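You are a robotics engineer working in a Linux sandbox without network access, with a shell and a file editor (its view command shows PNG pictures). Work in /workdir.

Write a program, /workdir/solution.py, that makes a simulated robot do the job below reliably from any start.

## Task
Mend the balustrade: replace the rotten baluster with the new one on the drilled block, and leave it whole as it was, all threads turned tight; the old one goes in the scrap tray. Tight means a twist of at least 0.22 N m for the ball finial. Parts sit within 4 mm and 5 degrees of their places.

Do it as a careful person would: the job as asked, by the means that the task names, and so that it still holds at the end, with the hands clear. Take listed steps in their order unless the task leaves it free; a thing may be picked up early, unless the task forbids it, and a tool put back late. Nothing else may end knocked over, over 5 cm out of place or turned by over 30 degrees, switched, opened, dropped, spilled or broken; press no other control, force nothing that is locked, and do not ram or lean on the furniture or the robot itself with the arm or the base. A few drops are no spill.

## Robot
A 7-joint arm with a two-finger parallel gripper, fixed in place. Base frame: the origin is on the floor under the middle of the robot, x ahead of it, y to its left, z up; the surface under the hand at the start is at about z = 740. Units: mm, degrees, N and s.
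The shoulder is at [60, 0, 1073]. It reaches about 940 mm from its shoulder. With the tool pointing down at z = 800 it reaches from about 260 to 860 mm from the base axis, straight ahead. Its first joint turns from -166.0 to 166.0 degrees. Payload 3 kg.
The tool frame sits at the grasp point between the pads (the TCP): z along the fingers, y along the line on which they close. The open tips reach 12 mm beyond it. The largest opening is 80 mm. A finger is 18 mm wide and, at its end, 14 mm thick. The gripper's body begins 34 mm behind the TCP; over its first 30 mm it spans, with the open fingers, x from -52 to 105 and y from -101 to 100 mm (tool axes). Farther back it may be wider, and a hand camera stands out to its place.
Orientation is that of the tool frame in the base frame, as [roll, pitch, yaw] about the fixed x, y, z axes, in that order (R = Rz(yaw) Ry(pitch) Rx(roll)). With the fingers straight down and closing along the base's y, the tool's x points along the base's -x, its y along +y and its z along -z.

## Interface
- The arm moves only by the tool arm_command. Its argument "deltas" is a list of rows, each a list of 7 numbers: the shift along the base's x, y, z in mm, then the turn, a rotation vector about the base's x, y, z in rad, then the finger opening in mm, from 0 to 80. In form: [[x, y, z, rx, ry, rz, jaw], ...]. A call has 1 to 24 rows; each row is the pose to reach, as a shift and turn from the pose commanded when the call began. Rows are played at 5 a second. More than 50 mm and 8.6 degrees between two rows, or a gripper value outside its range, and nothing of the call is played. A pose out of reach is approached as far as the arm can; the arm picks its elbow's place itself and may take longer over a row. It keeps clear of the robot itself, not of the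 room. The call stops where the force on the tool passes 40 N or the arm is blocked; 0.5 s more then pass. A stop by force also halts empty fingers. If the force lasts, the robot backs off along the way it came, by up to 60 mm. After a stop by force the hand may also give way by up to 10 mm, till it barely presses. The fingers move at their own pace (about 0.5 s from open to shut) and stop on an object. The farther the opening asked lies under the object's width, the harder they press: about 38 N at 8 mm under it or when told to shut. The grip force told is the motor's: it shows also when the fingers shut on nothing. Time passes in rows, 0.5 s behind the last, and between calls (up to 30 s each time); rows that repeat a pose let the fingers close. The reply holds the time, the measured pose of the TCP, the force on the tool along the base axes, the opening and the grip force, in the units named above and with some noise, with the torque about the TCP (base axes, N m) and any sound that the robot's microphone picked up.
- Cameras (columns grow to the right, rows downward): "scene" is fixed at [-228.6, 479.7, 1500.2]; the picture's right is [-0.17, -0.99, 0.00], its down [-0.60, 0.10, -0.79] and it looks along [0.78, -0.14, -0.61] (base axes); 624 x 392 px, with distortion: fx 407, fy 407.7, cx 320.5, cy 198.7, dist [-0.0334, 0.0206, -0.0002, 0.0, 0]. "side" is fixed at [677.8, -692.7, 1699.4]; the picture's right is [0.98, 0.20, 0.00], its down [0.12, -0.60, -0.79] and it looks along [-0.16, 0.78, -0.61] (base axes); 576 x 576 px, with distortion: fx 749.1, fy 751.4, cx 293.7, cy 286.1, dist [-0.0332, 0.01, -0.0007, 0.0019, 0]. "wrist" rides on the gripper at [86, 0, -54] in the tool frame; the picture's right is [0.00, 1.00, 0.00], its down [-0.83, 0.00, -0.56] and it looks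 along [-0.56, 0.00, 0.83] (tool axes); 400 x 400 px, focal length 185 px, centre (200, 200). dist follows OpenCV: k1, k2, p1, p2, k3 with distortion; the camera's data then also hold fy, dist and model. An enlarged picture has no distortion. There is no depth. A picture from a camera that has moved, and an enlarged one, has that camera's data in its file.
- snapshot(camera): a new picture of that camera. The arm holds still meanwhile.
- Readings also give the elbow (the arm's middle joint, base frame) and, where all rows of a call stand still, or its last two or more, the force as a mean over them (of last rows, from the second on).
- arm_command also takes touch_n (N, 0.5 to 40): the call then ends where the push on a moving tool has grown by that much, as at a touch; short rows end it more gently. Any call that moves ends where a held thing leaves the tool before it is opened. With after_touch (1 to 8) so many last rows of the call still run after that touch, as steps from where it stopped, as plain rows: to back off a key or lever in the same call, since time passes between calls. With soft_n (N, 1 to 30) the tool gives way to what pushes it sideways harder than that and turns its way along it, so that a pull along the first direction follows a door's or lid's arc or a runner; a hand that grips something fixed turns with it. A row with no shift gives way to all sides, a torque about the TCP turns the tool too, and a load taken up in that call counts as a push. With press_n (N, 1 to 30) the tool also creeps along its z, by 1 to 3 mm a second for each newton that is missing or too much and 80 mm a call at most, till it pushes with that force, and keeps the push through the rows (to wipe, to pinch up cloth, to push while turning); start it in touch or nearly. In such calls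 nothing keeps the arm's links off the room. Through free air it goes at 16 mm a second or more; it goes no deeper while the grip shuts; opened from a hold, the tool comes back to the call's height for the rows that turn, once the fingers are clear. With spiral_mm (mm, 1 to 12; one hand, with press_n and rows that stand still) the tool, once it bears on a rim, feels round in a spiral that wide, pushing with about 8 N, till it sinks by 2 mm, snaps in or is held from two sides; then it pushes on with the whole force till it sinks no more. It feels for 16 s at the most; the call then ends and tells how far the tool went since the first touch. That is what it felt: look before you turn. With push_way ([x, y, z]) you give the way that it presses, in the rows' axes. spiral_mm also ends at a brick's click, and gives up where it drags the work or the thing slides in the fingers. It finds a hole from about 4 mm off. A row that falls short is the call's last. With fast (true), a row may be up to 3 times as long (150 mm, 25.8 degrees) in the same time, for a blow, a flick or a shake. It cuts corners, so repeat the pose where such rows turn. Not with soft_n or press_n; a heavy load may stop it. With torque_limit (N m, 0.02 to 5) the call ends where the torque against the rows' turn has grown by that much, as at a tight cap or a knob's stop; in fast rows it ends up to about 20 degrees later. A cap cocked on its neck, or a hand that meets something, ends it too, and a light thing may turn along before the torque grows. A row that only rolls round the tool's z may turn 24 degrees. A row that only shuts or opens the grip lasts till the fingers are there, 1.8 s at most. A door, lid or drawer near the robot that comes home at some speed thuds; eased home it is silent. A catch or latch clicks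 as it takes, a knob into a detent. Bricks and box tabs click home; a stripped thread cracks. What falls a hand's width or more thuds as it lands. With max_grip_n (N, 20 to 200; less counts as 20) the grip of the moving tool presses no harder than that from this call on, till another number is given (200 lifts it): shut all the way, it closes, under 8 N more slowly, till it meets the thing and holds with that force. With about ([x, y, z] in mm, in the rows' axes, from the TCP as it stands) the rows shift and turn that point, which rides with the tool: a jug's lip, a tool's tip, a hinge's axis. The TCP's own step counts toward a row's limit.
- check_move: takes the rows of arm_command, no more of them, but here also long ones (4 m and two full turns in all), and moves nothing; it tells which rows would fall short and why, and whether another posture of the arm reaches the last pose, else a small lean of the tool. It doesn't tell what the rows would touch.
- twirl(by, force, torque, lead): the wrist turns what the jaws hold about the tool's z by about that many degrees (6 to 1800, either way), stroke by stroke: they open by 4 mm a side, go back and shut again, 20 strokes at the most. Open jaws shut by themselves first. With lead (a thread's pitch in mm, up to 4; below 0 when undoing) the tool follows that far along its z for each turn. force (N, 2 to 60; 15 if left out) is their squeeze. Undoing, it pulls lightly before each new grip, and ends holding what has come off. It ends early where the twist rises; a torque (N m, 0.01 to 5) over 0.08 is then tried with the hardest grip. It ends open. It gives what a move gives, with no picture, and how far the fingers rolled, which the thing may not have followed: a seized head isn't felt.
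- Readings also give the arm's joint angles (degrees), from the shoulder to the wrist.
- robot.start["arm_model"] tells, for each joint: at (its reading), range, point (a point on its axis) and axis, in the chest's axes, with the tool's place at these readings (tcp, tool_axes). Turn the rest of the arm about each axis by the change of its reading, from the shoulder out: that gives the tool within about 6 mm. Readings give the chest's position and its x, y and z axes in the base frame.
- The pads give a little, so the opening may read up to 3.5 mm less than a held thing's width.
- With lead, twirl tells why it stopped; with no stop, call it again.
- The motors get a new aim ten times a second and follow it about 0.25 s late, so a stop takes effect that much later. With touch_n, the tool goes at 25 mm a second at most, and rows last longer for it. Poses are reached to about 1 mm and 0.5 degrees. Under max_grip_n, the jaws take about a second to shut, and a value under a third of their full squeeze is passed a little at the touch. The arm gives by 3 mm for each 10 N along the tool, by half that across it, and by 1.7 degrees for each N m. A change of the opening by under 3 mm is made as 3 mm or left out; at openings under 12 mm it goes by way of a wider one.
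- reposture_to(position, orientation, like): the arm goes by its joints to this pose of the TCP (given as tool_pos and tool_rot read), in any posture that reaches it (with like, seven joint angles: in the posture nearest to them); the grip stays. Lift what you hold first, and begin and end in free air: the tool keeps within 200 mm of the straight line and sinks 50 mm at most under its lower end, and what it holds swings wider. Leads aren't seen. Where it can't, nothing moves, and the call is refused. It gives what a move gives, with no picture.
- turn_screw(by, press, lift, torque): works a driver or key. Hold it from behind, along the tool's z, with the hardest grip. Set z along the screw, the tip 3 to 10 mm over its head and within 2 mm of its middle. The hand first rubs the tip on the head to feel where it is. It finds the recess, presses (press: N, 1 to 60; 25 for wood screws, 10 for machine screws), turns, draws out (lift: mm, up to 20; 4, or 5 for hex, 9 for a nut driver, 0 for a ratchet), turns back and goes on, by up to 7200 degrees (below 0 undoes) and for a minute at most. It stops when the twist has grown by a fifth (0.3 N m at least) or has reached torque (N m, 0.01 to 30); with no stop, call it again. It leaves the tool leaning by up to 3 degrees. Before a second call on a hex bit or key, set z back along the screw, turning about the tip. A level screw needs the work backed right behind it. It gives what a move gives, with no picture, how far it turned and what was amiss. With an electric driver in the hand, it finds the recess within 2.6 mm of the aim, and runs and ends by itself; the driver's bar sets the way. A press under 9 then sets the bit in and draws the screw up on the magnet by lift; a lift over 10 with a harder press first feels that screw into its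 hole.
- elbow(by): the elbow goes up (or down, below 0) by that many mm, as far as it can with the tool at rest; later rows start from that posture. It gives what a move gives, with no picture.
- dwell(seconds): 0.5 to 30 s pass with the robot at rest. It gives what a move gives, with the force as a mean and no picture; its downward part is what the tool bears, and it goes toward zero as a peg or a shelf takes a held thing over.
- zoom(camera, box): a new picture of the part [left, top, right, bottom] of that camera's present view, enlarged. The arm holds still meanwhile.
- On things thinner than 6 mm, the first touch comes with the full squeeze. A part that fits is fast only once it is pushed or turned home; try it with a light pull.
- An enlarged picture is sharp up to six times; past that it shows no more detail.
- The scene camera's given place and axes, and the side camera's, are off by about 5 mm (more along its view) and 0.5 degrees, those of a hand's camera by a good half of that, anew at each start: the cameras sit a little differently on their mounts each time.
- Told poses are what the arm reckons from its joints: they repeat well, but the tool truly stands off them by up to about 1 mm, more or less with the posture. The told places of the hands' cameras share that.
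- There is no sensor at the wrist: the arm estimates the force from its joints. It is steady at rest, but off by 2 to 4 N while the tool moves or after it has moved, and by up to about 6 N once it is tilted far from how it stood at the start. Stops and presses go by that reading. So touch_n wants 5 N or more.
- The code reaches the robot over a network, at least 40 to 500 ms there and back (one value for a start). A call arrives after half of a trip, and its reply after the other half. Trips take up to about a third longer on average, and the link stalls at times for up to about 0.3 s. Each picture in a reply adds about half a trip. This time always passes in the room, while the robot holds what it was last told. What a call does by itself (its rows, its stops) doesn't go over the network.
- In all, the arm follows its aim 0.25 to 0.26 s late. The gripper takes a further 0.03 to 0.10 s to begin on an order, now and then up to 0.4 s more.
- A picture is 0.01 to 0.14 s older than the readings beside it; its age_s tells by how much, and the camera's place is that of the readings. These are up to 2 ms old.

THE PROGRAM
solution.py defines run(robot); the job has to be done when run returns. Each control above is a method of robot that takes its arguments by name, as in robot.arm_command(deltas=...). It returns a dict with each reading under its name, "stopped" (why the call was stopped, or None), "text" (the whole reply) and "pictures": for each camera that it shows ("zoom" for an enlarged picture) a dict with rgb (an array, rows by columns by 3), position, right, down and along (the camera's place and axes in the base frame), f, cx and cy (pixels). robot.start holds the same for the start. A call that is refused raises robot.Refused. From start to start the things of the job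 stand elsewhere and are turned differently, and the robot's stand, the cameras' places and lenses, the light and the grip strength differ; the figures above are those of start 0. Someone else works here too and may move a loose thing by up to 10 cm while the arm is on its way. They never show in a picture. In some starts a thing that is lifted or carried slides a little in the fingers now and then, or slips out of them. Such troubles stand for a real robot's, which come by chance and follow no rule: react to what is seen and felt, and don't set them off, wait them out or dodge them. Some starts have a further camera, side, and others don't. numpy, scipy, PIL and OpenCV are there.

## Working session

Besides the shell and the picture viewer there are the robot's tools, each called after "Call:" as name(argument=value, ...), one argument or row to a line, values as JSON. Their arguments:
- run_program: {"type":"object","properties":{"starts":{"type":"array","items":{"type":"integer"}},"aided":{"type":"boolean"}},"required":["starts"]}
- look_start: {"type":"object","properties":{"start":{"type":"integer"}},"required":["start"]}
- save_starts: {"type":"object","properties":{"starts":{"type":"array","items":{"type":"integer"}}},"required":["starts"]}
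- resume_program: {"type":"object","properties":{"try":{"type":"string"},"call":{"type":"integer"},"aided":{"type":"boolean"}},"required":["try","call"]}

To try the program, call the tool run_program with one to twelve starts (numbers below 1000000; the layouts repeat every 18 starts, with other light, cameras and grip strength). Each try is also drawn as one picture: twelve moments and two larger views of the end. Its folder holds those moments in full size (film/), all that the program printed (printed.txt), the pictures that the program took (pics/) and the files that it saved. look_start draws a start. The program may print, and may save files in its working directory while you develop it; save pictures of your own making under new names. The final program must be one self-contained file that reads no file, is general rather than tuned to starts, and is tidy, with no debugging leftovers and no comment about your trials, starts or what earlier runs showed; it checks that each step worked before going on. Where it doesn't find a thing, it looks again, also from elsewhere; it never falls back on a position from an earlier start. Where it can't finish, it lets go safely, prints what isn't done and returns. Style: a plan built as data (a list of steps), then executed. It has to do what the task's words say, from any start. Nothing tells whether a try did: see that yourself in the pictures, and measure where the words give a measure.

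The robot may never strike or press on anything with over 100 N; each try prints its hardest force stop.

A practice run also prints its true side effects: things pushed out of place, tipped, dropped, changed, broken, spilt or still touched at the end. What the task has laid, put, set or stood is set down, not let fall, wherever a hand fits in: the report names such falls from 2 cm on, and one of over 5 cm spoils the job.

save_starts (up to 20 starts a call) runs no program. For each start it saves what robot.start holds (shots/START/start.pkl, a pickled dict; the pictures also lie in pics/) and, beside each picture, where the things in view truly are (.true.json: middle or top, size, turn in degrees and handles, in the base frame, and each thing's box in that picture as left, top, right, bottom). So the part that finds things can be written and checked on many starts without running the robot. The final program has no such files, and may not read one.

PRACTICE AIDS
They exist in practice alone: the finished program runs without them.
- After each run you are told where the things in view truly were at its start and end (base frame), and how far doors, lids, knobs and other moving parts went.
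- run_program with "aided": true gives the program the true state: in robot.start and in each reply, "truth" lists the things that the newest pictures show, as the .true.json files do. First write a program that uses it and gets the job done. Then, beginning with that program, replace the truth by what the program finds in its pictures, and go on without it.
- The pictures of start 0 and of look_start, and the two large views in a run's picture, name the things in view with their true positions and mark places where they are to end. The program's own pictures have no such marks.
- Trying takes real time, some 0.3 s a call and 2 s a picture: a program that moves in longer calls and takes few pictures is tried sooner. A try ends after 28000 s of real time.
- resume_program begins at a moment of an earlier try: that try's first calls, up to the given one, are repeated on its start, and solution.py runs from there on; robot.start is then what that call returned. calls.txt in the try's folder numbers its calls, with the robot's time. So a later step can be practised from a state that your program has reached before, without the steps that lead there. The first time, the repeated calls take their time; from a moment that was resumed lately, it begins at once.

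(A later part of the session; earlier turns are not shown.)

```bash
cd /workdir; sed -n 721,1020p solution.py
```

```text
# ---------------------------------------------------------------- the arm

MAX_STRETCH = 706.0                     # from the shoulder to the wrist
CAMERA_MOUNT = vec(86.2, 0, -53.6)      # in the tool frame


class Trouble(Exception):
    """A step did not work out."""


class Pose:
    """A place of the tool. At zero angles the fingers point down; lean tips them along the yaw."""

    def __init__(self, position, yaw, lean=0.0, roll=0.0):
        self.position, self.yaw, self.lean, self.roll = vec(*position), yaw, lean, roll
        self.angles = vec(yaw, lean, roll)
        self.axes = Rotation.from_euler("ZYX", [yaw, -lean, roll], degrees=True).as_matrix() @ TOOL_DOWN

    @staticmethod
    def of(position, axes, near_yaw=None):
        """The pose with these axes; of its yaws, the one within the wrist's range or nearest near_yaw."""
        yaw, pitch, roll = Rotation.from_matrix(axes @ TOOL_DOWN).as_euler("ZYX", degrees=True)
        return Pose(position, wrap(yaw, azimuth(position) + 45 if near_yaw is None else near_yaw), -pitch, roll)

    def shifted(self, shift):
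        return Pose(self.position + shift, *self.angles)

    def at_height(self, z):
        return self.shifted((z - self.position[2]) * UP)

    def backed(self, distance):
        return self.shifted(-distance * self.axes[:, 2])

    def apart_from(self, other):
        """How much two poses differ; a degree counts as a millimetre."""
        return np.linalg.norm(np.r_[self.position - other.position, self.angles - other.angles])

    def line_to(self, goal, step, angle_step=8.0):
        shift, change = goal.position - self.position, goal.angles - self.angles
        count = max(1, math.ceil(np.linalg.norm(shift) / step), math.ceil(np.linalg.norm(change) / angle_step))
        return [Pose(self.position + t * shift, *(self.angles + t * change)) for t in np.arange(1, count + 1) / count]

    def wrist(self):
        """The middle of the wrist, and the way from the tool's axis to it."""
        along = self.axes[:, 2]
        behind = self.position - 207 * along
        inward = unit(np.cross(along, np.cross(SHOULDER - behind, along)))
        return behind + 88 * inward, inward

    def stretch(self):
        return np.linalg.norm(self.wrist()[0] - SHOULDER)

    def forearm(self):
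        """The forearm's direction, with the elbow up."""
        span = self.wrist()[0] - SHOULDER
        length = np.linalg.norm(span)
        dip = math.acos(np.clip((392.8 ** 2 + length ** 2 - 326.6 ** 2) / (2 * 392.8 * length), -1, 1)) + 0.21
        return turn(dip * unit(np.cross(UP, span))) @ span / length

    def bend(self):
        """How far the wrist has to bend in the plane of the arm; near 0 it may turn out to either side."""
        forearm, across = self.forearm(), unit(np.cross(UP, self.wrist()[0] - SHOULDER))
        return math.degrees(math.asin(np.cross(forearm, self.axes[:, 2]) @ across)) if forearm[2] < -0.3 else 90.0

    def strain(self):
        """0 where the arm takes this pose with ease; it grows near the limits of its joints."""
        stretch, bend, twist = self.stretch(), self.bend(), abs(self.yaw - azimuth(self.position) - 45)
        return (4 * max(0, stretch - MAX_STRETCH + 4) + max(0, 320 - stretch) + max(0, 10 - bend)
                + 4 * max(0, -15 - bend) + 4 * max(0, twist - 142))

    def within_reach(self):
        """This pose, drawn in or pushed out as far as the arm needs."""
        pose, outward = self, heading(azimuth(self.position))
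        for _ in range(100):
            stretch = pose.stretch()
            if 300 <= stretch <= MAX_STRETCH:
                break
            pose = pose.shifted(outward * (5 if stretch < 300 else -5))
        return pose


def finger_boxes(opening, sizes):
    return [Box((-x, min(side * (opening / 2 + y) for y in ys), z0), (x, max(side * (opening / 2 + y) for y in ys), z1))
            for side in (-1, 1) for x, ys, (z0, z1) in sizes]


def hand_in_view(position, axes, opening):
    """What of the gripper hides things from its own camera."""
    fingers = finger_boxes(opening, [(11, (-1.5, 16), (-14, 14)), (13, (3, 24), (-24, -5)), (14, (8, 34), (-40, -16))])
    return Body("hand", [Box((-40, -110, -110), (17, 110, -33))] + fingers, position, axes)


def arm_bodies(pose, opening):
    """Fingers, gripper with camera, wrist and forearm as blocks, to keep them clear of things."""
    (wrist, inward), forearm, along = pose.wrist(), pose.forearm(), pose.axes[:, 2]
    across, wide = unit(np.cross(UP, forearm)), np.interp(pose.bend(), (5, 20), (170, 125))
    fingers = finger_boxes(opening, [(9, (0, 14), (-18, 12)), (11, (0, 24), (-34, -18))])
    gripper = [Box((-52, -101, -110), (35, 101, -34)), Box((30, -30, -100), (108, 30, -34)),
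               Box((-70, -70, -260), (70, 70, -110))]
    return [Body("fingers", fingers, pose.position, pose.axes), Body("gripper", gripper, pose.position, pose.axes),
            Body("wrist", [Box((-130, -wide, -60), (55, wide, 55))], wrist,
                 np.c_[inward, np.cross(along, inward), along]),
            Body("forearm", [Box((-250, -wide, -55), (0, wide, 55))], wrist,
                 np.c_[forearm, across, np.cross(forearm, across)])]


class Arm:
    """Moves the tool. aim is the commanded pose, tool the measured one.

    A held part goes with the tool; lost is a part that has slipped out and is still to be found.
    """

    def __init__(self, robot):
        self.robot, self.held, self.hold, self.lost, self.pick_lean = robot, None, None, None, 0.0
        self.read(robot.start, azimuth(vec(*robot.start["tool_pos"])) - robot.start["joint angles"][6])
        self.aim, self.jaw = self.tool, min(self.opening, 80.0)

    def read(self, reply, near_yaw):
        axes = Rotation.from_euler("xyz", reply["tool_rot"], degrees=True).as_matrix()
        self.tool = Pose.of(vec(*reply["tool_pos"]), axes, near_yaw)
        self.force, self.twist, self.leant = vec(*reply["ft_force"]), reply["torque"][2], "leant on" in reply["text"]
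        self.opening, self.joints = reply["gripper_width"], vec(*reply["joint angles"])
        if self.held:
            self.held.put(*self.carried(self.tool))

    def note(self, reply, goal):
        """Take in the reply to a move. Returns why the arm stopped short of goal, or None."""
        self.read(reply, azimuth(vec(*reply["tool_pos"])) + 45)
        stopped = reply["stopped"]
        off = np.linalg.norm(self.tool.position - goal.position)
        if not stopped and (off > 4 + np.linalg.norm(self.force) / 3 or abs(self.tool.yaw - goal.yaw) > 4):
            stopped = "the pose was not reached"
        self.aim = self.tool if stopped else goal
        if self.held and (self.opening < self.held.kind.width - 8.8 or "left the tool" in (stopped or "")):
            self.lost, self.held = self.held, None
            self.lost.fallen = True
            raise Trouble(f"the {self.lost.name} slipped out")
        return stopped

    def rows(self, poses):
        return [[*map(float, pose.position - self.aim.position),
                 *map(float, Rotation.from_matrix(pose.axes @ self.aim.axes.T).as_rotvec()), float(self.jaw)]
                for pose in poses]

    def play(self, poses, **options):
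        """Go through the poses. Returns why the arm stopped short, or None."""
        for first in range(0, len(poses), 24):
            batch = poses[first:first + 24]
            stopped = self.note(self.robot.arm_command(deltas=self.rows(batch), **options), batch[-1])
            if stopped:
                return stopped
        return None

    def reaches(self, poses):
        """Whether the joints can go through these poses from where they are."""
        some = poses[::-math.ceil(len(poses) / 24)][::-1]
        return "fall short" not in self.robot.check_move(deltas=self.rows(some))["text"]

    def drift(self):
        """How far the first joint has turned away from the hand; that swings the elbow aside."""
        return wrap(self.joints[0] - azimuth(self.tool.wrist()[0]))

    def straighten(self):
        """Bring the elbow back up, bit by bit. The hand needs free air around it."""
        for _ in range(4):
            drift = self.drift()
            if abs(drift) < 15:
                return
            like = self.joints - min(1, 45 / abs(drift)) * vec(drift, 0, self.joints[2], 0, 0, 0, 0)
            angles = Rotation.from_matrix(self.aim.axes).as_euler("xyz", degrees=True)
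            try:
                reply = self.robot.reposture_to(position=self.aim.position.tolist(), orientation=angles.tolist(),
                                                like=like.tolist())
            except self.robot.Refused:
                return
            self.note(reply, self.aim)

    def follow(self, poses):
        stopped = self.play([pose for a, b in zip([self.aim] + poses, poses) for pose in a.line_to(b, 45.0, 8.4)])
        if stopped:
            raise Trouble(f"the arm was stopped ({stopped})")

    def move(self, goal, step=20.0, angle_step=8.0):
        self.follow(self.aim.line_to(goal, step, angle_step))

    def feel(self, goal, force=7.0):
        """Move slowly to goal, the last bit slowest. Returns whether something is in the way."""
        for _ in range(4):
            poses, start = [self.aim] + self.aim.line_to(goal, 8.0, 4.0), self.tool.position
            if not self.play(poses[1:-1] + poses[-2].line_to(goal, 2.0), touch_n=force):
                return False
            if min(np.linalg.norm(self.tool.position - place) for place in (start, goal.position)) < 4:
                break
        return True

    def pull(self, distance):
        """Lift lightly. Returns whether the hand came up with no more than the weight of a part in it."""
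        start, weight = self.aim, self.force[2]
        if not self.feel(start.shifted(distance * UP), 9) and self.force[2] > weight - 11:
            return True
        self.feel(start, 12)
        return False

    def set_jaw(self, opening, **options):
        if abs(opening - self.jaw) > 1 or options:
            self.jaw = opening
            self.play([self.aim], **options)

    def squeeze(self, opening):
        """Shut the fingers in small steps, so that neither strikes what is between them."""
        steps = np.linspace(self.jaw, opening, max(1, int(abs(self.jaw - opening) / 3.3)) + 1)[1:]
        rows, self.jaw = [[0.0] * 6 + [float(step)] for step in steps], opening
        self.note(self.robot.arm_command(deltas=rows, max_grip_n=200), self.aim)

    def take_hold(self, part):
        """From now on the part goes with the tool, as it lies to it now."""
        self.held = part
        self.hold = (part.origin - self.tool.position) @ self.tool.axes, self.tool.axes.T @ part.axes

    def pick_up(self, part):
        self.take_hold(part)
        self.pick_lean, part.fallen = self.tool.lean, False

    def let_go(self, opening):
        self.held = None
        self.set_jaw(opening)

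    def carried(self, pose):
        """Where the held part is with the tool at pose."""
        return pose.position + pose.axes @ self.hold[0], pose.axes @ self.hold[1]

    def upright_lean(self):
        """The lean at which the tool has the held part upright."""
        head = self.hold[1][:, 2]
        return math.degrees(math.atan2(-head[0], -head[2]))

    def pose_for(self, origin, yaw, tilt=0.0):
        """The pose at about this yaw that has the held part at origin: upright, or its foot tipped along the yaw."""
        axes = Pose(origin, yaw, tilt + self.upright_lean()).axes
        axes = swing(axes @ self.hold[1][:, 2], -Pose(origin, yaw, tilt).axes[:, 2]) @ axes
        return Pose.of(origin - axes @ self.hold[0], axes, yaw)

    def pose_lying(self, place, yaw):
        """The pose at about this yaw that has the held part lying on place, much as it was picked up."""
        kind, axes = self.held.kind, Pose(place, yaw, self.pick_lean).axes
        head, tilt = axes @ self.hold[1][:, 2], kind.rests[0][0]
        axes = swing(head, -Pose(place, bearing(-head), tilt).axes[:, 2]) @ axes
        return Pose.of(place + kind.height(tilt) * UP - axes @ self.hold[0], axes, yaw)


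class Eyes:
    """Takes the pictures."""

    def __init__(self, robot, arm):
        self.robot, self.arm, self.offsets = robot, arm, []
        self.cameras = {name: Camera() for name in robot.start["pictures"]}
        self.first = [self.view(name, picture) for name, picture in robot.start["pictures"].items()]
        for view in self.first:
            view.camera.learn_bench([view])

    def view(self, name, picture):
        """The wrist camera's told place stands a little off the tool's readings; it is brought in line with them."""
        tool, hand = self.arm.tool, []
        if name == "wrist":
            self.offsets.append(picture["position"] - tool.position - tool.axes @ CAMERA_MOUNT)
            picture = {**picture, "position": picture["position"] - np.median(self.offsets, axis=0)}
            hand = [hand_in_view(tool.position, tool.axes, self.arm.opening)]
        return View(picture, self.cameras[name], hand)

    def snapshot(self, name):
        return self.view(name, self.robot.snapshot(camera=name)["pictures"][name])

    def close_up(self, bodies):
        """The wrist camera's picture of the bodies, enlarged as far as they fit."""
        tool = self.arm.tool
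        points = np.vstack([body.fill(30) for body in bodies]) - tool.position
        local = (points @ tool.axes - CAMERA_MOUNT) @ np.array([[0, 1, 0], [-0.83, 0, -0.56], [-0.56, 0, 0.83]]).T
        depth = np.maximum(local[:, 2:], 20)
        pixels, margin = 200 + 185 * local[:, :2] / depth, 185 * 20 / depth
        low, high = np.clip((pixels - margin).min(0), 0, 400), np.clip((pixels + margin).max(0), 0, 400)
        size = int(max(100, *(high - low)))
        if size > 320:
            return self.snapshot("wrist")
        left, top = (int(v) for v in np.clip((low + high - size) / 2, 0, 400 - size))
        reply = self.robot.zoom(camera="wrist", box=[left, top, left + size, top + size])
        return self.view("wrist", reply["pictures"]["zoom"])


# ---------------------------------------------------------------- finding things and getting about

TRAVEL_HEIGHT = 285.0       # over the bench, for the lowest point of the hand and its load
CARRY_HEIGHT = 65.0         # the same, where a load passes over nothing tall
GOOD_FIT, ROUGH_FIT = 0.55, 0.25    # shares of an outline seen; the rough one does till the camera is set right
LEVEL = (0.3, 0.3)          # how far, in degrees, a standing thing may be off the level


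class Workplace:
    """The things on the bench as the cameras show them, and safe ways among them."""

    def __init__(self, robot):
```

```bash
cd /workdir; sed -n 1021,1320p solution.py
```

```text
        self.arm = Arm(robot)
        self.eyes = Eyes(robot, self.arm)
        self.sill, self.tray, self.block = Part("sill", SILL), Part("tray", TRAY), Part("block", BLOCK)
        self.balusters = [Part("baluster", BALUSTER, vec(x, 0, SILL_TOP + SHOULDER_Z)) for x in SOCKET_X]
        self.parts = {part.name: part for part in (
            Part("drilled rail", DRILLED_RAIL, vec(0, 0, POST_TOP + 7)),
            Part("handrail", HANDRAIL, vec(0, 0, POST_TOP + 25)),
            Part("first finial", FINIAL, vec(STUD_X[0], 0, POST_TOP + 36 + FINIAL_FOOT)),
            Part("second finial", FINIAL, vec(STUD_X[1], 0, POST_TOP + 36 + FINIAL_FOOT)))}
        self.things = [self.sill] + self.balusters + list(self.parts.values())
        self.sill.origin = vec(*Bench.MIDDLE[:2], BENCH_Z)
        for part in self.things[1:]:
            part.set_on(self.sill, part.home)
        self.bench, self.first_stand, self.views, self.cloud, self.blocked = None, None, [], {}, []

    def group(self, part):
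        """The parts that stand and move together with this one, the carrying one first."""
        base = part.base or part
        return [base] + [thing for thing in self.things if thing.base is base]

    def besides(self, parts):
        return [thing for thing in self.things if thing not in parts]

    def obstacles(self, ignore):
        things = self.besides(list(ignore) + [self.arm.held])
        for thing in things:
            if thing not in self.cloud:
                cloud = thing.local(thing.fill(10))
                self.cloud[thing] = cloud[TRAY_HOLLOW.distance(cloud) > 0] if thing is self.tray else cloud
        return np.vstack([thing.world(self.cloud[thing]) for thing in things]
                         + ([self.bench.points] if self.bench else []))

    def moving_bodies(self, pose, opening):
        held, bodies = self.arm.held, arm_bodies(pose, opening)
        return bodies + ([Body("load", [held.kind.hull], *self.arm.carried(pose))] if held else [])

    def gaps(self, pose, points, opening=None):
        """How far, up to 40 mm, the fingers, gripper, wrist, forearm and load stay from the points and the bench."""
        points, gaps = points[np.abs(points[:, :2] - pose.position[:2]).max(1) < 420], []
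        for body in self.moving_bodies(pose, self.arm.jaw if opening is None else opening):
            lowest = body.fill(999)[:, 2].min()
            near = body.local(points[points[:, 2] > lowest - 40])
            over_bench = 40.0 if body.name == "fingers" else (lowest - BENCH_Z) * (1 if body.name == "load" else 4)
            gaps.append(min(40.0, over_bench, *(box.distance(near).min() for box in body.solids if len(near))))
        return np.array(gaps)

    def worth(self, pose, points, opening=None):
        """How good a pose is to grip or let go in, with the way to it; poor near one that has proved blocked."""
        gap = min(self.gaps(pose.backed(back), points, opening)[:4].min() for back in (0, 65))
        return min(gap, 3 * gap) - pose.strain() - sum(max(0, 60 - pose.apart_from(other)) for other in self.blocked)

    def way_up(self, pose, points):
        """Where the hand has to go from pose so that it can rise without brushing or hooking anything."""
        wanted, choices = np.minimum(self.gaps(pose, points), 14) - 2, []
        ways = [-pose.axes[:, 2]] + [heading(angle) for angle in range(0, 360, 45)]
        for shift in [0 * UP] + [length * way for length in (30, 70, 120) for way in ways]:
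            via = pose.shifted(shift)
            top = via.shifted(max(0, BENCH_Z + TRAVEL_HEIGHT - via.position[2]) * UP)
            lack = max(0, via.strain() - pose.strain() - 2) + max(
                0, *((wanted - self.gaps(p, points)).max() for p in pose.line_to(via, 15) + via.line_to(top, 15)))
            choices.append((lack + 0.03 * np.linalg.norm(shift), via))
            if lack == 0:
                break
        return min(choices, key=lambda choice: choice[0])[1]

    def route(self, goal):
        """The poses that lead to goal: straight if that is short and clear, else over the top of all things."""
        start, points = self.arm.aim, self.obstacles([])
        if np.linalg.norm((goal.position - start.position)[:2]) < 160:
            straight = [pose.within_reach() for pose in start.line_to(goal, 20.0)[:-1]] + [goal]
            wanted = np.minimum(np.minimum(self.gaps(start, points), self.gaps(goal, points)), 22) - 3
            if all((self.gaps(pose, points) >= wanted).all() for pose in straight):
                return straight
        hang = max(pose.position[2] - body.fill(999)[:, 2].min()
                   for pose in start.line_to(goal, 999, 15) + [start] for body in self.moving_bodies(pose, 80))
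        out, back = self.way_up(start, points), self.way_up(goal, points)
        ends = [vec(azimuth(p.position), np.linalg.norm((p.position - SHOULDER)[:2]),
                    max(p.position[2], BENCH_Z + TRAVEL_HEIGHT + hang), *p.angles) for p in (out, back)]
        ways = []
        for t in np.linspace(0, 1, 2 + int(abs(ends[1][0] - ends[0][0]) / 20)):
            side, radius, z, *angles = ends[0] + t * (ends[1] - ends[0])
            ways.append(Pose(around_robot(side, radius, z), *angles).within_reach())
        if self.arm.held:
            ways = self.lowered(ways, points, BENCH_Z + CARRY_HEIGHT + hang, out, back)
        poses = start.line_to(out, 10.0)
        for way in ways:
            poses += [pose.within_reach() for pose in poses[-1].line_to(way, 40.0)]
        return poses + poses[-1].line_to(back, 20.0) + back.line_to(goal, 10.0)

    def lowered(self, ways, points, floor, out, back):
        """A way over the top, let down as far as all stays well clear: a load is carried no higher than need be."""
        poses = ways[:1] + [pose.within_reach() for a, b in zip(ways, ways[1:]) for pose in a.line_to(b, 25.0, 6.0)]
        heights = []
        for pose in poses:
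            strain, lower = pose.strain() + 1, pose.shifted(-25 * UP)
            while lower.position[2] > floor and lower.strain() <= strain and self.gaps(lower, points).min() > 30:
                lower = lower.shifted(-25 * UP)
            heights.append(lower.position[2] + 25)
        heights[0], heights[-1] = max(heights[0], out.position[2]), max(heights[-1], back.position[2])
        return [pose.at_height(z) for pose, z in zip(poses, ndimage.maximum_filter1d(heights, 3))]

    def hop(self, goal):
        self.arm.follow(self.route(goal))

    def travel(self, goal):
        """Go to goal; an elbow that has drifted aside is first put right, at a reach that suits the shoulder."""
        arm = self.arm
        if abs(arm.drift()) > 40:
            radius = 400 if arm.joints[1] < 0 else 640
            self.hop(Pose(around_robot(azimuth(arm.aim.position), radius, BENCH_Z + 480), arm.aim.yaw).within_reach())
            arm.straighten()
        self.hop(goal)

    def choose(self, options):
        """Of options (merit, poses to go through, ...), the best one that the joints allow."""
        options = sorted(options, key=lambda option: -option[0])
        for option in options[:20] if len(options) > 1 else []:
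            merit, poses = option[:2]
            if merit > options[0][0] - 25 and self.arm.reaches(self.route(poses[0]) + poses[1:]):
                return option
        return options[0]

    def look_from_above(self, point, height, twist=0.0):
        """Bring the wrist camera this high over the bench and have it face point."""
        yaw = azimuth(point) + twist
        position = point * [1, 1, 0] + (BENCH_Z + height) * UP
        self.travel(Pose(position - 0.25 * (position[2] - point[2]) * heading(yaw), yaw, -8).within_reach())

    def seek(self, views, parts, reach, turns, enough=GOOD_FIT):
        """Search for parts around their present place. Returns whether they were found; else they stay."""
        poses = [part.pose() for part in parts]
        if search(views, parts, self.besides(parts), reach, turns, count=8) > enough:
            return True
        for part, pose in zip(parts, poses):
            part.put(*pose)
        return False

    def confirm(self, views, parts, spread, axes=np.eye(3)):
        """Fit parts near their present place. Returns whether they were seen there; else they stay."""
        poses = [part.pose() for part in parts]
        if fit(views, parts, self.things, spread, axes) > GOOD_FIT:
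            return True
        for part, pose in zip(parts, poses):
            part.put(*pose)
        return False

    def locate(self, part):
        """Look where a part is now, searching from other places if need be. Returns whether it had moved."""
        before, lookout = part.fill(999), self.arm.aim

        def moved():
            return np.abs(part.fill(999) - before).max() > 8

        group = sorted(self.group(part), key=lambda thing: thing is self.block)
        views = [self.eyes.close_up(group)]
        found = self.confirm(views, group, (5, 5, 0.5, 0, 0, 10 if part.kind is FINIAL and part.lies() else 1.5))
        missing = found and part.base is self.sill and not self.confirm(views, [part], (1.5, 1.5, 0.5, *LEVEL, 0.5))
        if missing and part.kind.round:
            self.find_anew(part)
        elif missing or not found:
            self.look_for(part, group)
            if part.kind.rests and not part.base and not moved():   # it is there, but it may have tipped over
                self.find_anew(part)
        if not moved() and self.arm.aim is not lookout:
            self.hop(lookout)
        return moved()

    def look_for(self, part, group):
        """Search for a part and those that stand with it: from here, from above, then all over the bench."""
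        turns = np.arange(-45, 46, 3.75) if len(group[0].turns()) > 1 else np.zeros(1)
        for twist in (None, 0, 90, -90):
            if twist is not None:
                self.look_from_above(part.origin, 400, twist)
            if self.seek([self.eyes.snapshot("wrist")], group, 140, turns):
                return
        if part.kind.rests:
            self.find_anew(part)
        elif not self.seek(self.sweep(0) + self.sweep(90), group, 600, 2 * turns):
            raise Trouble(f"the {part.name} is not to be seen")

    def seats(self, part):
        """How a part could sit on its seat after a fall, also halfway down: the carrying part, place and axes."""
        home, depth = part.home, part.kind.depth
        if part.kind is FINIAL:
            return [(self.sill, home + height * UP, np.eye(3)) for height in np.linspace(0, THREAD_DEPTH, 3)]
        if part.kind is BALUSTER:
            on_block = [(self.block, (BLOCK_TOP + SHOULDER_Z) * UP, np.eye(3))] if part.tint == "wood" else []
            return on_block + ([(self.sill, home, np.eye(3))] if home is not None else [])
        ends = itertools.product(np.linspace(0, depth, 5), repeat=2)
        return [(self.sill, home + (a + b) / 2 * UP, turn([0, (a - b) / np.ptp(STUD_X), 0])) for a, b in ends]

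    def find_rest(self, views, part, reach):
        """Put a part where and how it matches the pictures best. Returns the share of its outline seen there."""
        below, found = part.origin * [1, 1, 0] + self.sill.origin[2] * UP, []

        def rate(base, spread, doubt=0.0):
            seen = fit(views, [part], self.things, spread)
            merit = seen + 0.5 * tint_share(views, part, self.things, part.tint) - doubt
            found.append((merit, seen, base, part.pose()))

        for base, place, axes in self.seats(part):
            part.put(base.world(place), base.axes @ axes)
            rate(base, (2, 2, 3, 1, 1, 1), doubt=-0.1 * (part.kind is FINIAL))
        for tilt, slope, level in part.kind.rests:
            part.put(below + (level + part.kind.height(tilt, slope)) * UP, tipped(tilt, slope))
            seen = search(views, [part], self.besides([part]), reach, part.turns(), count=8)
            if not seen or self.bench and not self.bench.inland[self.bench.cells(part.origin)]:
                continue
            origin, axes = part.pose()
            if slope or 0 < tilt < 85:      # it leans on something
                for roll in (0, 45, 90, -45) if slope else (0,):
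                    part.put(origin, axes @ tipped(roll))
                    fit(views, [part], self.things, (8, 8, 10, 6, 6, 4))
                    rate(None, (3, 3, 3, 4, 4, 2), doubt=0.08)
            else:
                rate(None, (3, 3, 4, *LEVEL, 4))
        _, seen, part.base, pose = max(found, key=lambda entry: entry[0])
        part.put(*pose)
        return seen

    def find_anew(self, part):
        """Find a part that has fallen or been moved: back in a seat, or wherever it has come to rest."""
        last, views = part.pose(), []
        for twists, reach in (((-40, 50), 200), ((140, -90), 350), ((), 1100)):
            for twist in twists:
                self.look_from_above(last[0] * [1, 1, 0] + BENCH_Z * UP, 420, twist)
                views.append(self.eyes.snapshot("wrist"))
            views += [] if twists else self.sweep(0) + self.sweep(90)
            part.base = None
            self.confirm(views, self.group(self.sill), (5, 5, 0.5, 0, 0, 1.5))
            if self.find_rest(views, part, reach) > GOOD_FIT - 0.15:
                closer = []
                for twist in (-70, 30, 130):
                    self.look_from_above(part.origin, 330, twist)
                    closer.append(self.eyes.close_up([part]))
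                if self.find_rest(closer, part, 40) > GOOD_FIT:
                    if not part.kind.round and part.axes[:, 0] @ last[1][:, 0] < 0:     # its ends look alike
                        part.axes = part.axes @ yawed(180)
                    return
            part.put(*last)
        raise Trouble(f"the {part.name} is not to be found")

    def sweep(self, twist):
        """Wrist pictures along that stretch of the bench which lies within reach."""
        sides = np.arange(-150, 151, 5.0)
        ring = np.array([[around_robot(side, radius) for side in sides] for radius in range(400, 751, 25)])
        bench = np.max([view.tint_at("bench", ring, view.clear_of([]))[0] for view in self.eyes.first], axis=0)
        sides = np.r_[sides[bench.sum(0) > 3], azimuth(self.sill.origin)]
        views = []
        for side in np.linspace(sides.min() + 10, sides.max() - 10, 2 + int(np.ptp(sides) / 50)):
            self.look_from_above(around_robot(side, 680), 470, twist)
            views.append(self.eyes.snapshot("wrist"))
        return views

    def size_up(self, frame):
        """Look at the balustrade from several sides, and set the wrist camera right by it. False if it isn't there."""
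        camera = self.eyes.cameras["wrist"]
        self.look_from_above(self.sill.origin + 130 * UP, 480)
        self.views = [self.eyes.snapshot("wrist")]
        if not self.seek(self.views, frame, 140, np.arange(-20, 21, 5.0), ROUGH_FIT):
            return False
        for twist in (140, 30, -80):
            self.look_from_above(self.sill.origin + 130 * UP, 350, twist)
            self.views.append(self.eyes.snapshot("wrist"))
        if fit(self.views, frame, [], (4, 4, 1.5, 0.1, 0.1, 1), camera=camera) > GOOD_FIT:
            return True
        camera.shift, camera.rotation = np.zeros(3), np.eye(3)
        return False

    def find_balustrade(self):
        """Find the balustrade in the first pictures, or else by going along the bench."""
        frame = self.group(self.sill)
        for twist in (None, 0, 90):
            views = self.eyes.first if twist is None else self.sweep(twist)
            move_together(frame, self.sill.origin, (Bench.MIDDLE - self.sill.origin) * [1, 1, 0], np.eye(3))
            if self.seek(views, frame, 800, HALF_TURN, ROUGH_FIT) and self.size_up(frame):
                self.first_stand = self.sill.at(*self.sill.pose())
                return
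        raise Trouble("the balustrade was not found")

    def survey(self):
        """Find the tray and the new baluster, the free places on the bench, and what is in the way."""
        new = self.parts["new baluster"] = Part("new baluster", BALUSTER)
        self.block.origin = self.tray.origin = vec(*Bench.MIDDLE[:2], self.sill.origin[2])
        new.set_on(self.block, (BLOCK_TOP + SHOULDER_Z) * UP)
        missing = [([self.tray], HALF_TURN), ([new, self.block], [0.0])]
        for twist in (0, 90, -60):
            self.views += self.sweep(twist)
            self.eyes.cameras["wrist"].learn_bench(self.views)
            for parts, turns in list(missing):
                if self.seek(self.views, parts, 800, turns):
                    self.things += parts
                    missing.remove((parts, turns))
            if not missing:
                self.bench = Bench(self.views, self.things, self.sill.origin[2])
                return
        raise Trouble(f"the {missing[0][0][0].name} was not found")


# ---------------------------------------------------------------- handling the parts
```

```bash
cd /workdir; sed -n 1321,1700p solution.py
```

```text
LEANS = (0, 10, 17, 22, 27)
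LYING_LEANS = (0, 12, 24, -22, -44)     # the hand just clears the bench at the extremes
RAKE = 65.0                             # how far a part is drawn along the bench in one go


class Handling(Workplace):
    """Taking parts up, setting them down and putting them in their seats."""

    def lean_for(self, *points):
        """The least lean of the tool at which the arm reaches these points."""
        return min(LEANS, key=lambda lean: lean + sum(Pose(p, azimuth(p), lean).strain() for p in points))

    def facing(self, yaw):
        """A small merit for a yaw at which the camera sees the balusters side by side."""
        return 6 * abs(heading(yaw) @ self.sill.axes[:, 1])

    def grips(self, part, leans=(0,)):
        """The poses in which the fingers can take a part."""
        point = part.grip_point()
        if not part.kind.round:
            return [Pose.of(point, part.axes @ yawed(flip) @ TOOL_DOWN) for flip in (0, 180)]
        if not part.lies():
            return [Pose(point, azimuth(point) + twist, lean) for twist in range(-100, 191, 10) for lean in leans]
        if part.kind is FINIAL:     # by its ball, or end to end
            ways = [(1, 0, side, lean) for side in (0, -30, 30, 180, 150, 210) for lean in LYING_LEANS]
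            ways += [(1, -5.5, side, lean) for side in (90, -90) for lean in LYING_LEANS]
        else:                       # near either end, the fingers tipped towards its middle, or at the middle
            ways = [(end, BELLY_Z, side, lean) for end in (1, -1) for side in (0, 180) for lean in LYING_LEANS
                    if lean * heading(side)[0] >= 0]
            ways += [(1, 0, side, lean) for side in (0, 180) for lean in LYING_LEANS]
        poses = [Pose(part.world(end * height * UP), wrap(bearing(-end * part.axes[:, 2]) + side, azimuth(point) + 45),
                      lean).backed(6.5) for end, height, side, lean in ways]
        body = part.fill(5)         # none of it may reach the gripper's body
        return [pose for pose in poses if ((body - pose.position) @ pose.axes[:, 2]).min() > -32]

    def reach_for(self, part, grips, bonus=lambda pose: 0.0):
        """Bring the open fingers round a part, in the best of the poses that grips() gives for it."""
        arm, self.blocked = self.arm, []

        def nearest(grip):
            return min(grips(), key=grip.apart_from)

        for _ in range(6):
            if not part.base and (part.lies() or not part.kind.round):
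                self.rake_out(part)
            if part.is_upended():
                raise Trouble(f"the {part.name} is upended")
            points, arm.jaw = self.obstacles([part]), part.opening()
            merit, (grip,) = self.choose([(self.worth(pose, points) + bonus(pose), [pose]) for pose in grips()])
            if merit < -90:
                raise Trouble(f"the {part.name} is out of reach")
            lookout = grip.backed(65) if part.kind.round else grip.shifted(150 * UP + 50 * grip.axes[:, 0])
            self.travel(lookout.within_reach())
            if self.locate(part):
                continue
            grip = nearest(grip)
            self.hop(grip.backed(42))
            if arm.feel(grip, 8) or arm.leant:
                self.blocked.append(grip)
            elif self.confirm([self.eyes.close_up([part])], [part], (2, 2, 0.5, *LEVEL, 1)):
                if part.kind.round or nearest(grip).apart_from(grip) < 3:   # from here, a rail's ends are not in view
                    return arm.move(nearest(grip))
            arm.move(grip.backed(42), step=12)
        raise Trouble(f"the fingers did not get round the {part.name}")

    def shut_on(self, part):
        self.arm.squeeze(part.kind.width - 9.5)
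        if not -3.5 < self.arm.opening - part.kind.width < 3.5 + part.opening() - part.kind.opening:
            raise Trouble(f"the fingers did not get hold of the {part.name}")

    def lift(self, part):
        """Draw the gripped part up and out of its seat."""
        tool = self.arm.tool
        across = tool.axes[:, 1]
        if part.kind is BALUSTER and part.local(tool.position)[2] < 0:
            part.axes = part.axes @ tipped(180)
        if abs(part.axes[:, 2] @ across) < 0.7:
            part.origin = part.origin - (part.grip_point() - tool.position) @ across * across
        self.arm.pick_up(part)
        base, part.base = part.base, None
        if base and not part.kind.round and part.tilt() > 1:
            self.level(part)
        if not self.arm.pull(14 + (part.kind.depth if base else 0)):
            self.give_up(part, "does not come away")
        if base is self.sill:
            self.carry_aside(part)

    def carry_aside(self, part):
        """Leave the balustrade on the side that has free bench under the held part, well inland and within reach."""
        def merit(pose):
            cell, radius = self.bench.cells(pose.position), np.linalg.norm((pose.position - SHOULDER)[:2])
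            return (min(self.bench.inland[cell], 200 if part.kind.round else 110) + min(self.bench.room[cell], 80)
                    - max(0.1 * radius, radius - 540))

        sides = [self.arm.aim.shifted(side * self.sill.axes[:, 1] + 15 * UP) for side in (-90, 90)]
        aside = max(sides, key=merit).within_reach()
        if self.gaps(aside, self.obstacles([])).min() > 25:
            self.hop(aside)

    def level(self, rail):
        """Raise the low end of a held rail that is cocked on the studs."""
        aim, rotation = self.arm.aim, swing(rail.axes[:, 2], UP)
        pivot = max(rail.world([(x, 0, 0) for x in STUD_X]), key=lambda end: end[2])
        self.arm.feel(Pose.of(pivot + rotation @ (aim.position - pivot), rotation @ aim.axes, aim.yaw), 20)

    def give_up(self, part, why):
        """Let go of a part that is stuck; how it sits then has to be found out."""
        self.arm.lost = part
        self.release(part)
        raise Trouble(f"the {part.name} {why}")

    def ease(self, part, points):
        """How well the fingers can take a part as it lies."""
        if part.is_upended():
            return -math.inf
        return min(15, max(self.worth(pose, points, part.opening()) for pose in self.grips(part)))

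    def rakes(self, part, way, points):
        """Poses with the shut fingertips behind or on a lying part, to draw it along way; each with its merit."""
        body = part.fill(5)
        run = (body - part.origin) @ part.long_axis()
        for offset in (0, -0.3, 0.3, -0.6, 0.6):
            section = body[np.abs(run - offset * run.max()) < 15]
            middle = section.mean(0)
            back = middle * [1, 1, 0] + ((section - middle) @ way).min() * way
            height = max(self.sill.origin[2] + 19, section[:, 2].max() - 5)
            for behind, side, lean in itertools.product((18, 9, 0, -9), (0, 180), LYING_LEANS):
                if lean * heading(side)[0] <= 0:
                    point = back - behind * way + height * UP
                    pose = Pose(point, wrap(bearing(way) + side, azimuth(point) + 45), lean)
                    end = pose.shifted(RAKE * way)
                    worth = min(8, self.worth(pose, points, 0), self.worth(end, points, 0))
                    yield worth + 0.4 * behind - 10 * abs(offset) - 0.1 * abs(lean), [pose, end]

    def rake_out(self, part):
        """Draw a hemmed-in part to where it can be gripped; that also tips an upended one over."""
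        arm = self.arm
        for _ in range(4):
            points, options = self.obstacles([part]), []
            ease = self.ease(part, points)
            for side in (-1, 1) if ease < -25 else ():
                way, there = side * unit(np.cross(UP, part.long_axis())), copy.copy(part)
                there.put(part.origin + RAKE * way, part.axes)
                if part.is_upended() or not part.kind.round:
                    flat = part.kind.rests[0][0]
                    there.put(there.origin * [1, 1, 0] + (BENCH_Z + part.kind.height(flat)) * UP,
                              yawed(part.yaw()) @ tipped(flat))
                later, room = self.ease(there, points), there.kind.hull.distance(there.local(points)).min()
                if later > ease + 5 and self.bench.inland[self.bench.cells(there.origin)] > 50:
                    options += [(merit + 0.3 * later + min(room, 0), poses)
                                for merit, poses in self.rakes(part, way, points) if merit > -25]
            if not options:
                return
            start, end = self.choose(options)[1]
            arm.jaw = 0
            self.travel(start.shifted(45 * UP))
            arm.feel(start, 6)
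            arm.feel(end.at_height(max(end.position[2], arm.aim.position[2] - 3)), 16)
            arm.move(arm.aim.shifted(45 * UP))
            arm.jaw = 80
            self.find_anew(part)

    def take(self, part, leans=(0,), bonus=lambda pose: 0.0):
        self.reach_for(part, lambda: self.grips(part, leans), bonus)
        self.shut_on(part)
        self.lift(part)

    def check_hold(self):
        """Look how the held part lies in the fingers now: it may have slid down or swung."""
        part = self.arm.held
        if fit_held(self.eyes.close_up([part]), part, self.things, self.arm.tool) < GOOD_FIT:
            raise Trouble(f"the {part.name} does not lie in the fingers as it should")
        self.arm.take_hold(part)

    def release(self, part):
        self.arm.let_go(part.opening())
        self.arm.move(self.arm.aim.backed(45), step=12)

    def resting_pose(self, part, place, yaw):
        """The pose that has the held part on place: upright, or nearly, if the hand has room for that; else lying."""
        upright = self.arm.pose_for(place, yaw)
        tilt = np.clip(upright.lean, -56, 30) - upright.lean
        if abs(upright.lean) > 40 if part.kind is BALUSTER else abs(tilt) > 20 or abs(upright.roll) > 12:
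            return self.arm.pose_lying(place, yaw)
        return self.arm.pose_for(place + part.kind.height(tilt) * UP, yaw, tilt)

    def free_places(self, part, reserved, twists):
        """Free places on the bench for a part, as merit, place and the tool's yaw; the roomy ones come first."""
        bench, hull, others = self.bench, part.kind.hull, self.besides([part])
        room = np.minimum(bench.room, bench.distance_to(others + reserved))
        tall = [thing for thing in others if thing.fill(999)[:, 2].max() > BENCH_Z + 100]
        elbow_room = np.minimum(bench.distance_to(tall), bench.distance_from(bench.height >= 100) + 60)
        places = bench.grid[::2, ::2][room[::2, ::2] > 30]
        places = places[np.abs(np.linalg.norm((places - SHOULDER)[:, :2], axis=1) - 560) < 190]
        sides = np.array([azimuth(place) for place in places])
        inland = part.kind.round * np.minimum(bench.inland[bench.cells(places)], 260)      # round parts may roll
        length = {FINIAL: 0.0, BALUSTER: TIP_Z}.get(part.kind, hull.high[0] - hull.high[1] / 2)
        spine, options = np.linspace(-length, length, 23)[:, None, None], []
        for twist in twists:
            ways = np.array([heading(side + twist) for side in sides]).reshape(-1, 3)
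            margins = room[bench.cells(places + spine * ways)].min(0) - hull.high[1]
            merits = (np.minimum(margins, 50) + 0.25 * np.minimum(elbow_room[bench.cells(places)], 210)
                      + 0.25 * inland - 0.02 * np.linalg.norm(places - self.sill.origin, axis=1))
            options += [(merits[k], places[k], sides[k] + twist) for k in np.flatnonzero(margins > 12)]
        if not options:
            raise Trouble(f"there is no room on the bench for the {part.name}")
        spread = np.random.default_rng(0).uniform(0, 12, len(options))
        return [options[k] for k in np.argsort([-option[0] for option in options] - spread)[:300]]

    def spot_for_rail(self, rail, reserved):
        """A stand-in for a rail at the place on the bench that would suit it best."""
        points, best = self.obstacles([rail]), (-math.inf, None)
        for merit, place, yaw in self.free_places(rail, reserved, range(-90, 181, 10)):
            spot = rail.at(place + rail.kind.height() * UP, yawed(yaw))
            pose = Pose(spot.origin + rail.kind.grip * UP, yaw)
            if merit + 40 - pose.strain() > best[0]:
                best = max(best, (merit + self.worth(pose, points, rail.kind.opening), spot), key=lambda b: b[0])
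        return best[1]

    def parking(self, part, shunned):
        """Where to put the held part, and the tool's yaw there. That leaves room for the rails still to come off."""
        arm, points, reserved, options = self.arm, self.obstacles([]), list(shunned), []
        for rail in self.things:
            if rail.base is self.sill and not rail.kind.round and self.parts["new baluster"].base is not self.sill:
                reserved.append(self.spot_for_rail(rail, reserved))
        outward = 5 < arm.upright_lean() < 28
        twists = range(-40, 41, 20) if outward else range(-90, 181, 30 if part.kind.round else 10)
        for merit, place, yaw in self.free_places(part, reserved, twists):
            pose = self.resting_pose(part, place, yaw)
            if options and merit + 40 - pose.strain() < max(option[0] for option in options) - 5:
                continue
            worth, there = self.worth(pose, points, part.opening()), copy.copy(part)
            there.put(*arm.carried(pose))
            if there.tilt() > 45:
                regrips = [self.worth(grip, points) for grip in self.grips(there) if there.is_righted_by(grip)]
                worth = min(worth, max(regrips, default=-100))
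            options.append((merit + min(worth, 3 * worth), [pose], place, yaw))
        return self.choose(options)[2:]

    def set_down(self, part):
        """Put the held part on a free place on the bench."""
        arm, shunned = self.arm, []
        for leeway in (3.5, 3.5, 18):
            place, yaw = self.parking(part, shunned)
            self.travel(self.resting_pose(part, place, yaw).shifted(55 * UP))
            self.check_hold()
            pose = self.resting_pose(part, place, yaw)
            arm.move(pose.shifted(50 * UP))
            arm.feel(pose.shifted(-2 * UP), 6)
            fingertips = arm_bodies(arm.tool, arm.opening)[0].fill(999)[:, 2].min()
            if arm.tool.position[2] < pose.position[2] + leeway or fingertips < BENCH_Z + 2:
                part.put(*arm.carried(arm.tool.at_height(pose.position[2])))
                if not part.lies():
                    part.axes = swing(part.axes[:, 2], UP) @ part.axes
                return self.release(part)
            shunned.append(part.at(*part.pose()))
            arm.move(arm.aim.shifted(50 * UP))
        raise Trouble(f"the {part.name} could not be set down")

    def swivel_path(self, part, place, yaw, lean):
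        """Poses that swing the hand up over the held baluster, as far as lean, while its foot stays on place."""
        tool, start = self.arm.tool, np.clip(self.arm.upright_lean(), -80, 80)
        pivot, poses = (part.world(BELLY_Z * UP) - tool.position) @ tool.axes, []
        for tilt, angle in np.linspace((start - self.arm.upright_lean(), start), (0, lean), 19):
            pose = Pose(place - (TIP_Z + BELLY_Z) * Pose(place, yaw, tilt).axes[:, 2], yaw, angle)
            poses.append(pose.shifted(-pose.axes @ pivot))
        return poses

    def swivel(self, part, lean):
        """Stand a baluster that is held crosswise on the bench, and swivel the hand round it in a light grip."""
        arm, points, options = self.arm, self.obstacles([]), []
        for merit, place, yaw in self.free_places(part, [], range(-90, 181, 30)):
            path = self.swivel_path(part, place, yaw, lean)
            merit -= abs(path[0].lean * heading(yaw - azimuth(place))[1])   # leaning sideways swings the elbow out
            if not options or merit + 3 * (40 - path[0].strain()) > max(option[0] for option in options):
                options.append((merit + 3 * min(self.worth(pose, points) for pose in path[::6]), path, place, yaw))
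        _, path, place, yaw = self.choose(options)
        self.travel(path[0].shifted(30 * UP))
        self.check_hold()
        path = self.swivel_path(part, place, yaw, lean)
        arm.feel(path[0].shifted(-5 * UP), 6)
        arm.set_jaw(arm.jaw, max_grip_n=20)
        idle, sink = arm.force[2], path[0].position[2] - arm.tool.position[2]
        for poses in [path[:1]] + [path[k:k + 2] for k in range(1, len(path), 2)]:
            sink += np.clip((idle + 10 - arm.force[2]) / 4, -1, 2.5)    # only a steady press keeps the foot in place
            if arm.play([pose.shifted(-sink * UP) for pose in poses], touch_n=25):
                break
        part.put(place + TIP_Z * UP, swing(part.axes[:, 2], UP) @ part.axes)
        arm.take_hold(part)
        arm.set_jaw(arm.jaw, max_grip_n=200)
        arm.move(arm.aim.shifted(30 * UP))
        self.check_hold()

    def sight_guides(self, part, lookout):
        """From lookout(), find exactly where the studs or the socket for the held part are."""
        for _ in range(4):
            self.travel(lookout().within_reach())
            if self.locate(self.sill):
                continue
            guides = Body("guides", part.guides(), *self.sill.pose(), tint="grey")
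            spread = (1.5, 1.5, 0.2, 0, 0, 0 if part.kind.round else 0.5)
            if fit([self.eyes.close_up([guides])], [guides], self.things, spread) > GOOD_FIT - 0.15:
                move_together(self.group(self.sill), self.sill.origin, guides.origin - self.sill.origin,
                              guides.axes @ self.sill.axes.T)
            return
        raise Trouble("the balustrade does not stay in its place")

    def hover(self, origin, yaw):
        """Bring the held part exactly to origin."""
        self.hop(self.arm.pose_for(origin, yaw))
        self.check_hold()
        pose = self.arm.pose_for(origin, yaw)
        self.arm.move(pose, angle_step=4)
        error = (pose.position - self.arm.tool.position) * [1, 1, 0]
        if np.linalg.norm(error) > 0.4:
            self.arm.move(pose.shifted(error))

    def seat_yaw(self, part):
        """The tool's yaw for putting the held baluster or rail in its place."""
        arm, home = self.arm, self.sill.world(part.home)
        if part.kind.round:
            points = self.obstacles([])
            poses = [arm.pose_for(home, yaw) for yaw in self.socket_yaws(home)]
            return self.choose([(self.facing(pose.yaw) + self.worth(pose, points, part.kind.opening),
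                                 [pose.shifted(40 * UP), pose]) for pose in poses])[1][0].yaw
        yaw = arm.tool.yaw + self.sill.yaw() - part.yaw()
        yaws = [wrap(yaw + flip, azimuth(home) + 45) for flip in (0, 180)]
        return yaws[0] if arm.pose_for(home, yaws[0]).strain() <= arm.pose_for(home, yaws[1]).strain() + 20 else yaws[1]

    def socket_yaws(self, home):
        return wrap(self.sill.yaw() + np.arange(0, 360, 10), azimuth(home) + 45)

    def enter(self, part, rim):
        """Lower the held part 6 mm past the height where it meets its guides. Returns whether it took them all."""
        arm = self.arm
        goal = arm.aim.shifted((rim - 6 - part.origin[2]) * UP)
        poses = arm.aim.line_to(goal.shifted(7 * UP), 3.0)
        for k in range(1, 19):
            sway = 0.0 if part.kind.round else 1.3 * min(1, (18 - k) / 3)
            poses.append(Pose(goal.position + sway * heading(60 * k) + 7 * (1 - k / 18) * UP,
                              goal.yaw + 0.3 * sway * math.sin(k / 2), goal.lean, goal.roll))
        arm.play(poses, touch_n=12)
        self.check_hold()
        ends = part.world([(0, 0, 0)] if part.kind.round else [(x, 0, 0) for x in STUD_X])
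        return ends[:, 2].max() < rim - 2.7

    def seat(self, part):
        """Lower the held baluster or rail into its place on the sill, and let go of it."""
        arm, depth = self.arm, part.kind.depth

        def lookout():
            pose = arm.pose_for(self.sill.world(part.home) + (depth + 25) * UP, self.seat_yaw(part))
            if part.kind.round:
                return pose
            crosswise = pose.yaw + (90 if pose.yaw < azimuth(pose.position) + 45 else -90)
            return Pose(pose.position + 70 * UP + 40 * heading(crosswise), crosswise)

        for offset in (0, 0, 1.5, -1.5):
            self.sight_guides(part, lookout)
            home = self.sill.world(part.home + [offset, 0, 0])
            self.hover(home + (depth + 7) * UP, arm.aim.yaw if part.kind.round else self.seat_yaw(part))
            start = arm.aim
            if self.enter(part, home[2] + depth):
                arm.feel(start.shifted(-(depth + 8.5) * UP), 8)
                if part.origin[2] < home[2] + 3.5:
                    part.set_on(self.sill, part.home)
                    return self.release(part)
            if not arm.pull(start.position[2] - arm.aim.position[2]):
                self.give_up(part, "is stuck")
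        raise Trouble(f"the {part.name} did not go into its place")

    def laying_path(self, part, way, slope):
        """Poses that set the held baluster's foot down at one end of the tray and lower its head to the other."""
        along = way * self.tray.axes[:, 1]
        yaw = wrap(bearing(along * np.sign(slope)), azimuth(self.tray.origin) + 45)
        if slope == 90:
            return [self.arm.pose_lying(self.tray.world((0, 0, TRAY_FLOOR + z)), yaw) for z in (12, 6, 2, -1)]
        foot = self.tray.world((0, 0, TRAY_FLOOR + 2)) + 76 * along
        tip = (part.world(-TIP_Z * UP) - self.arm.tool.position) @ self.arm.tool.axes
```

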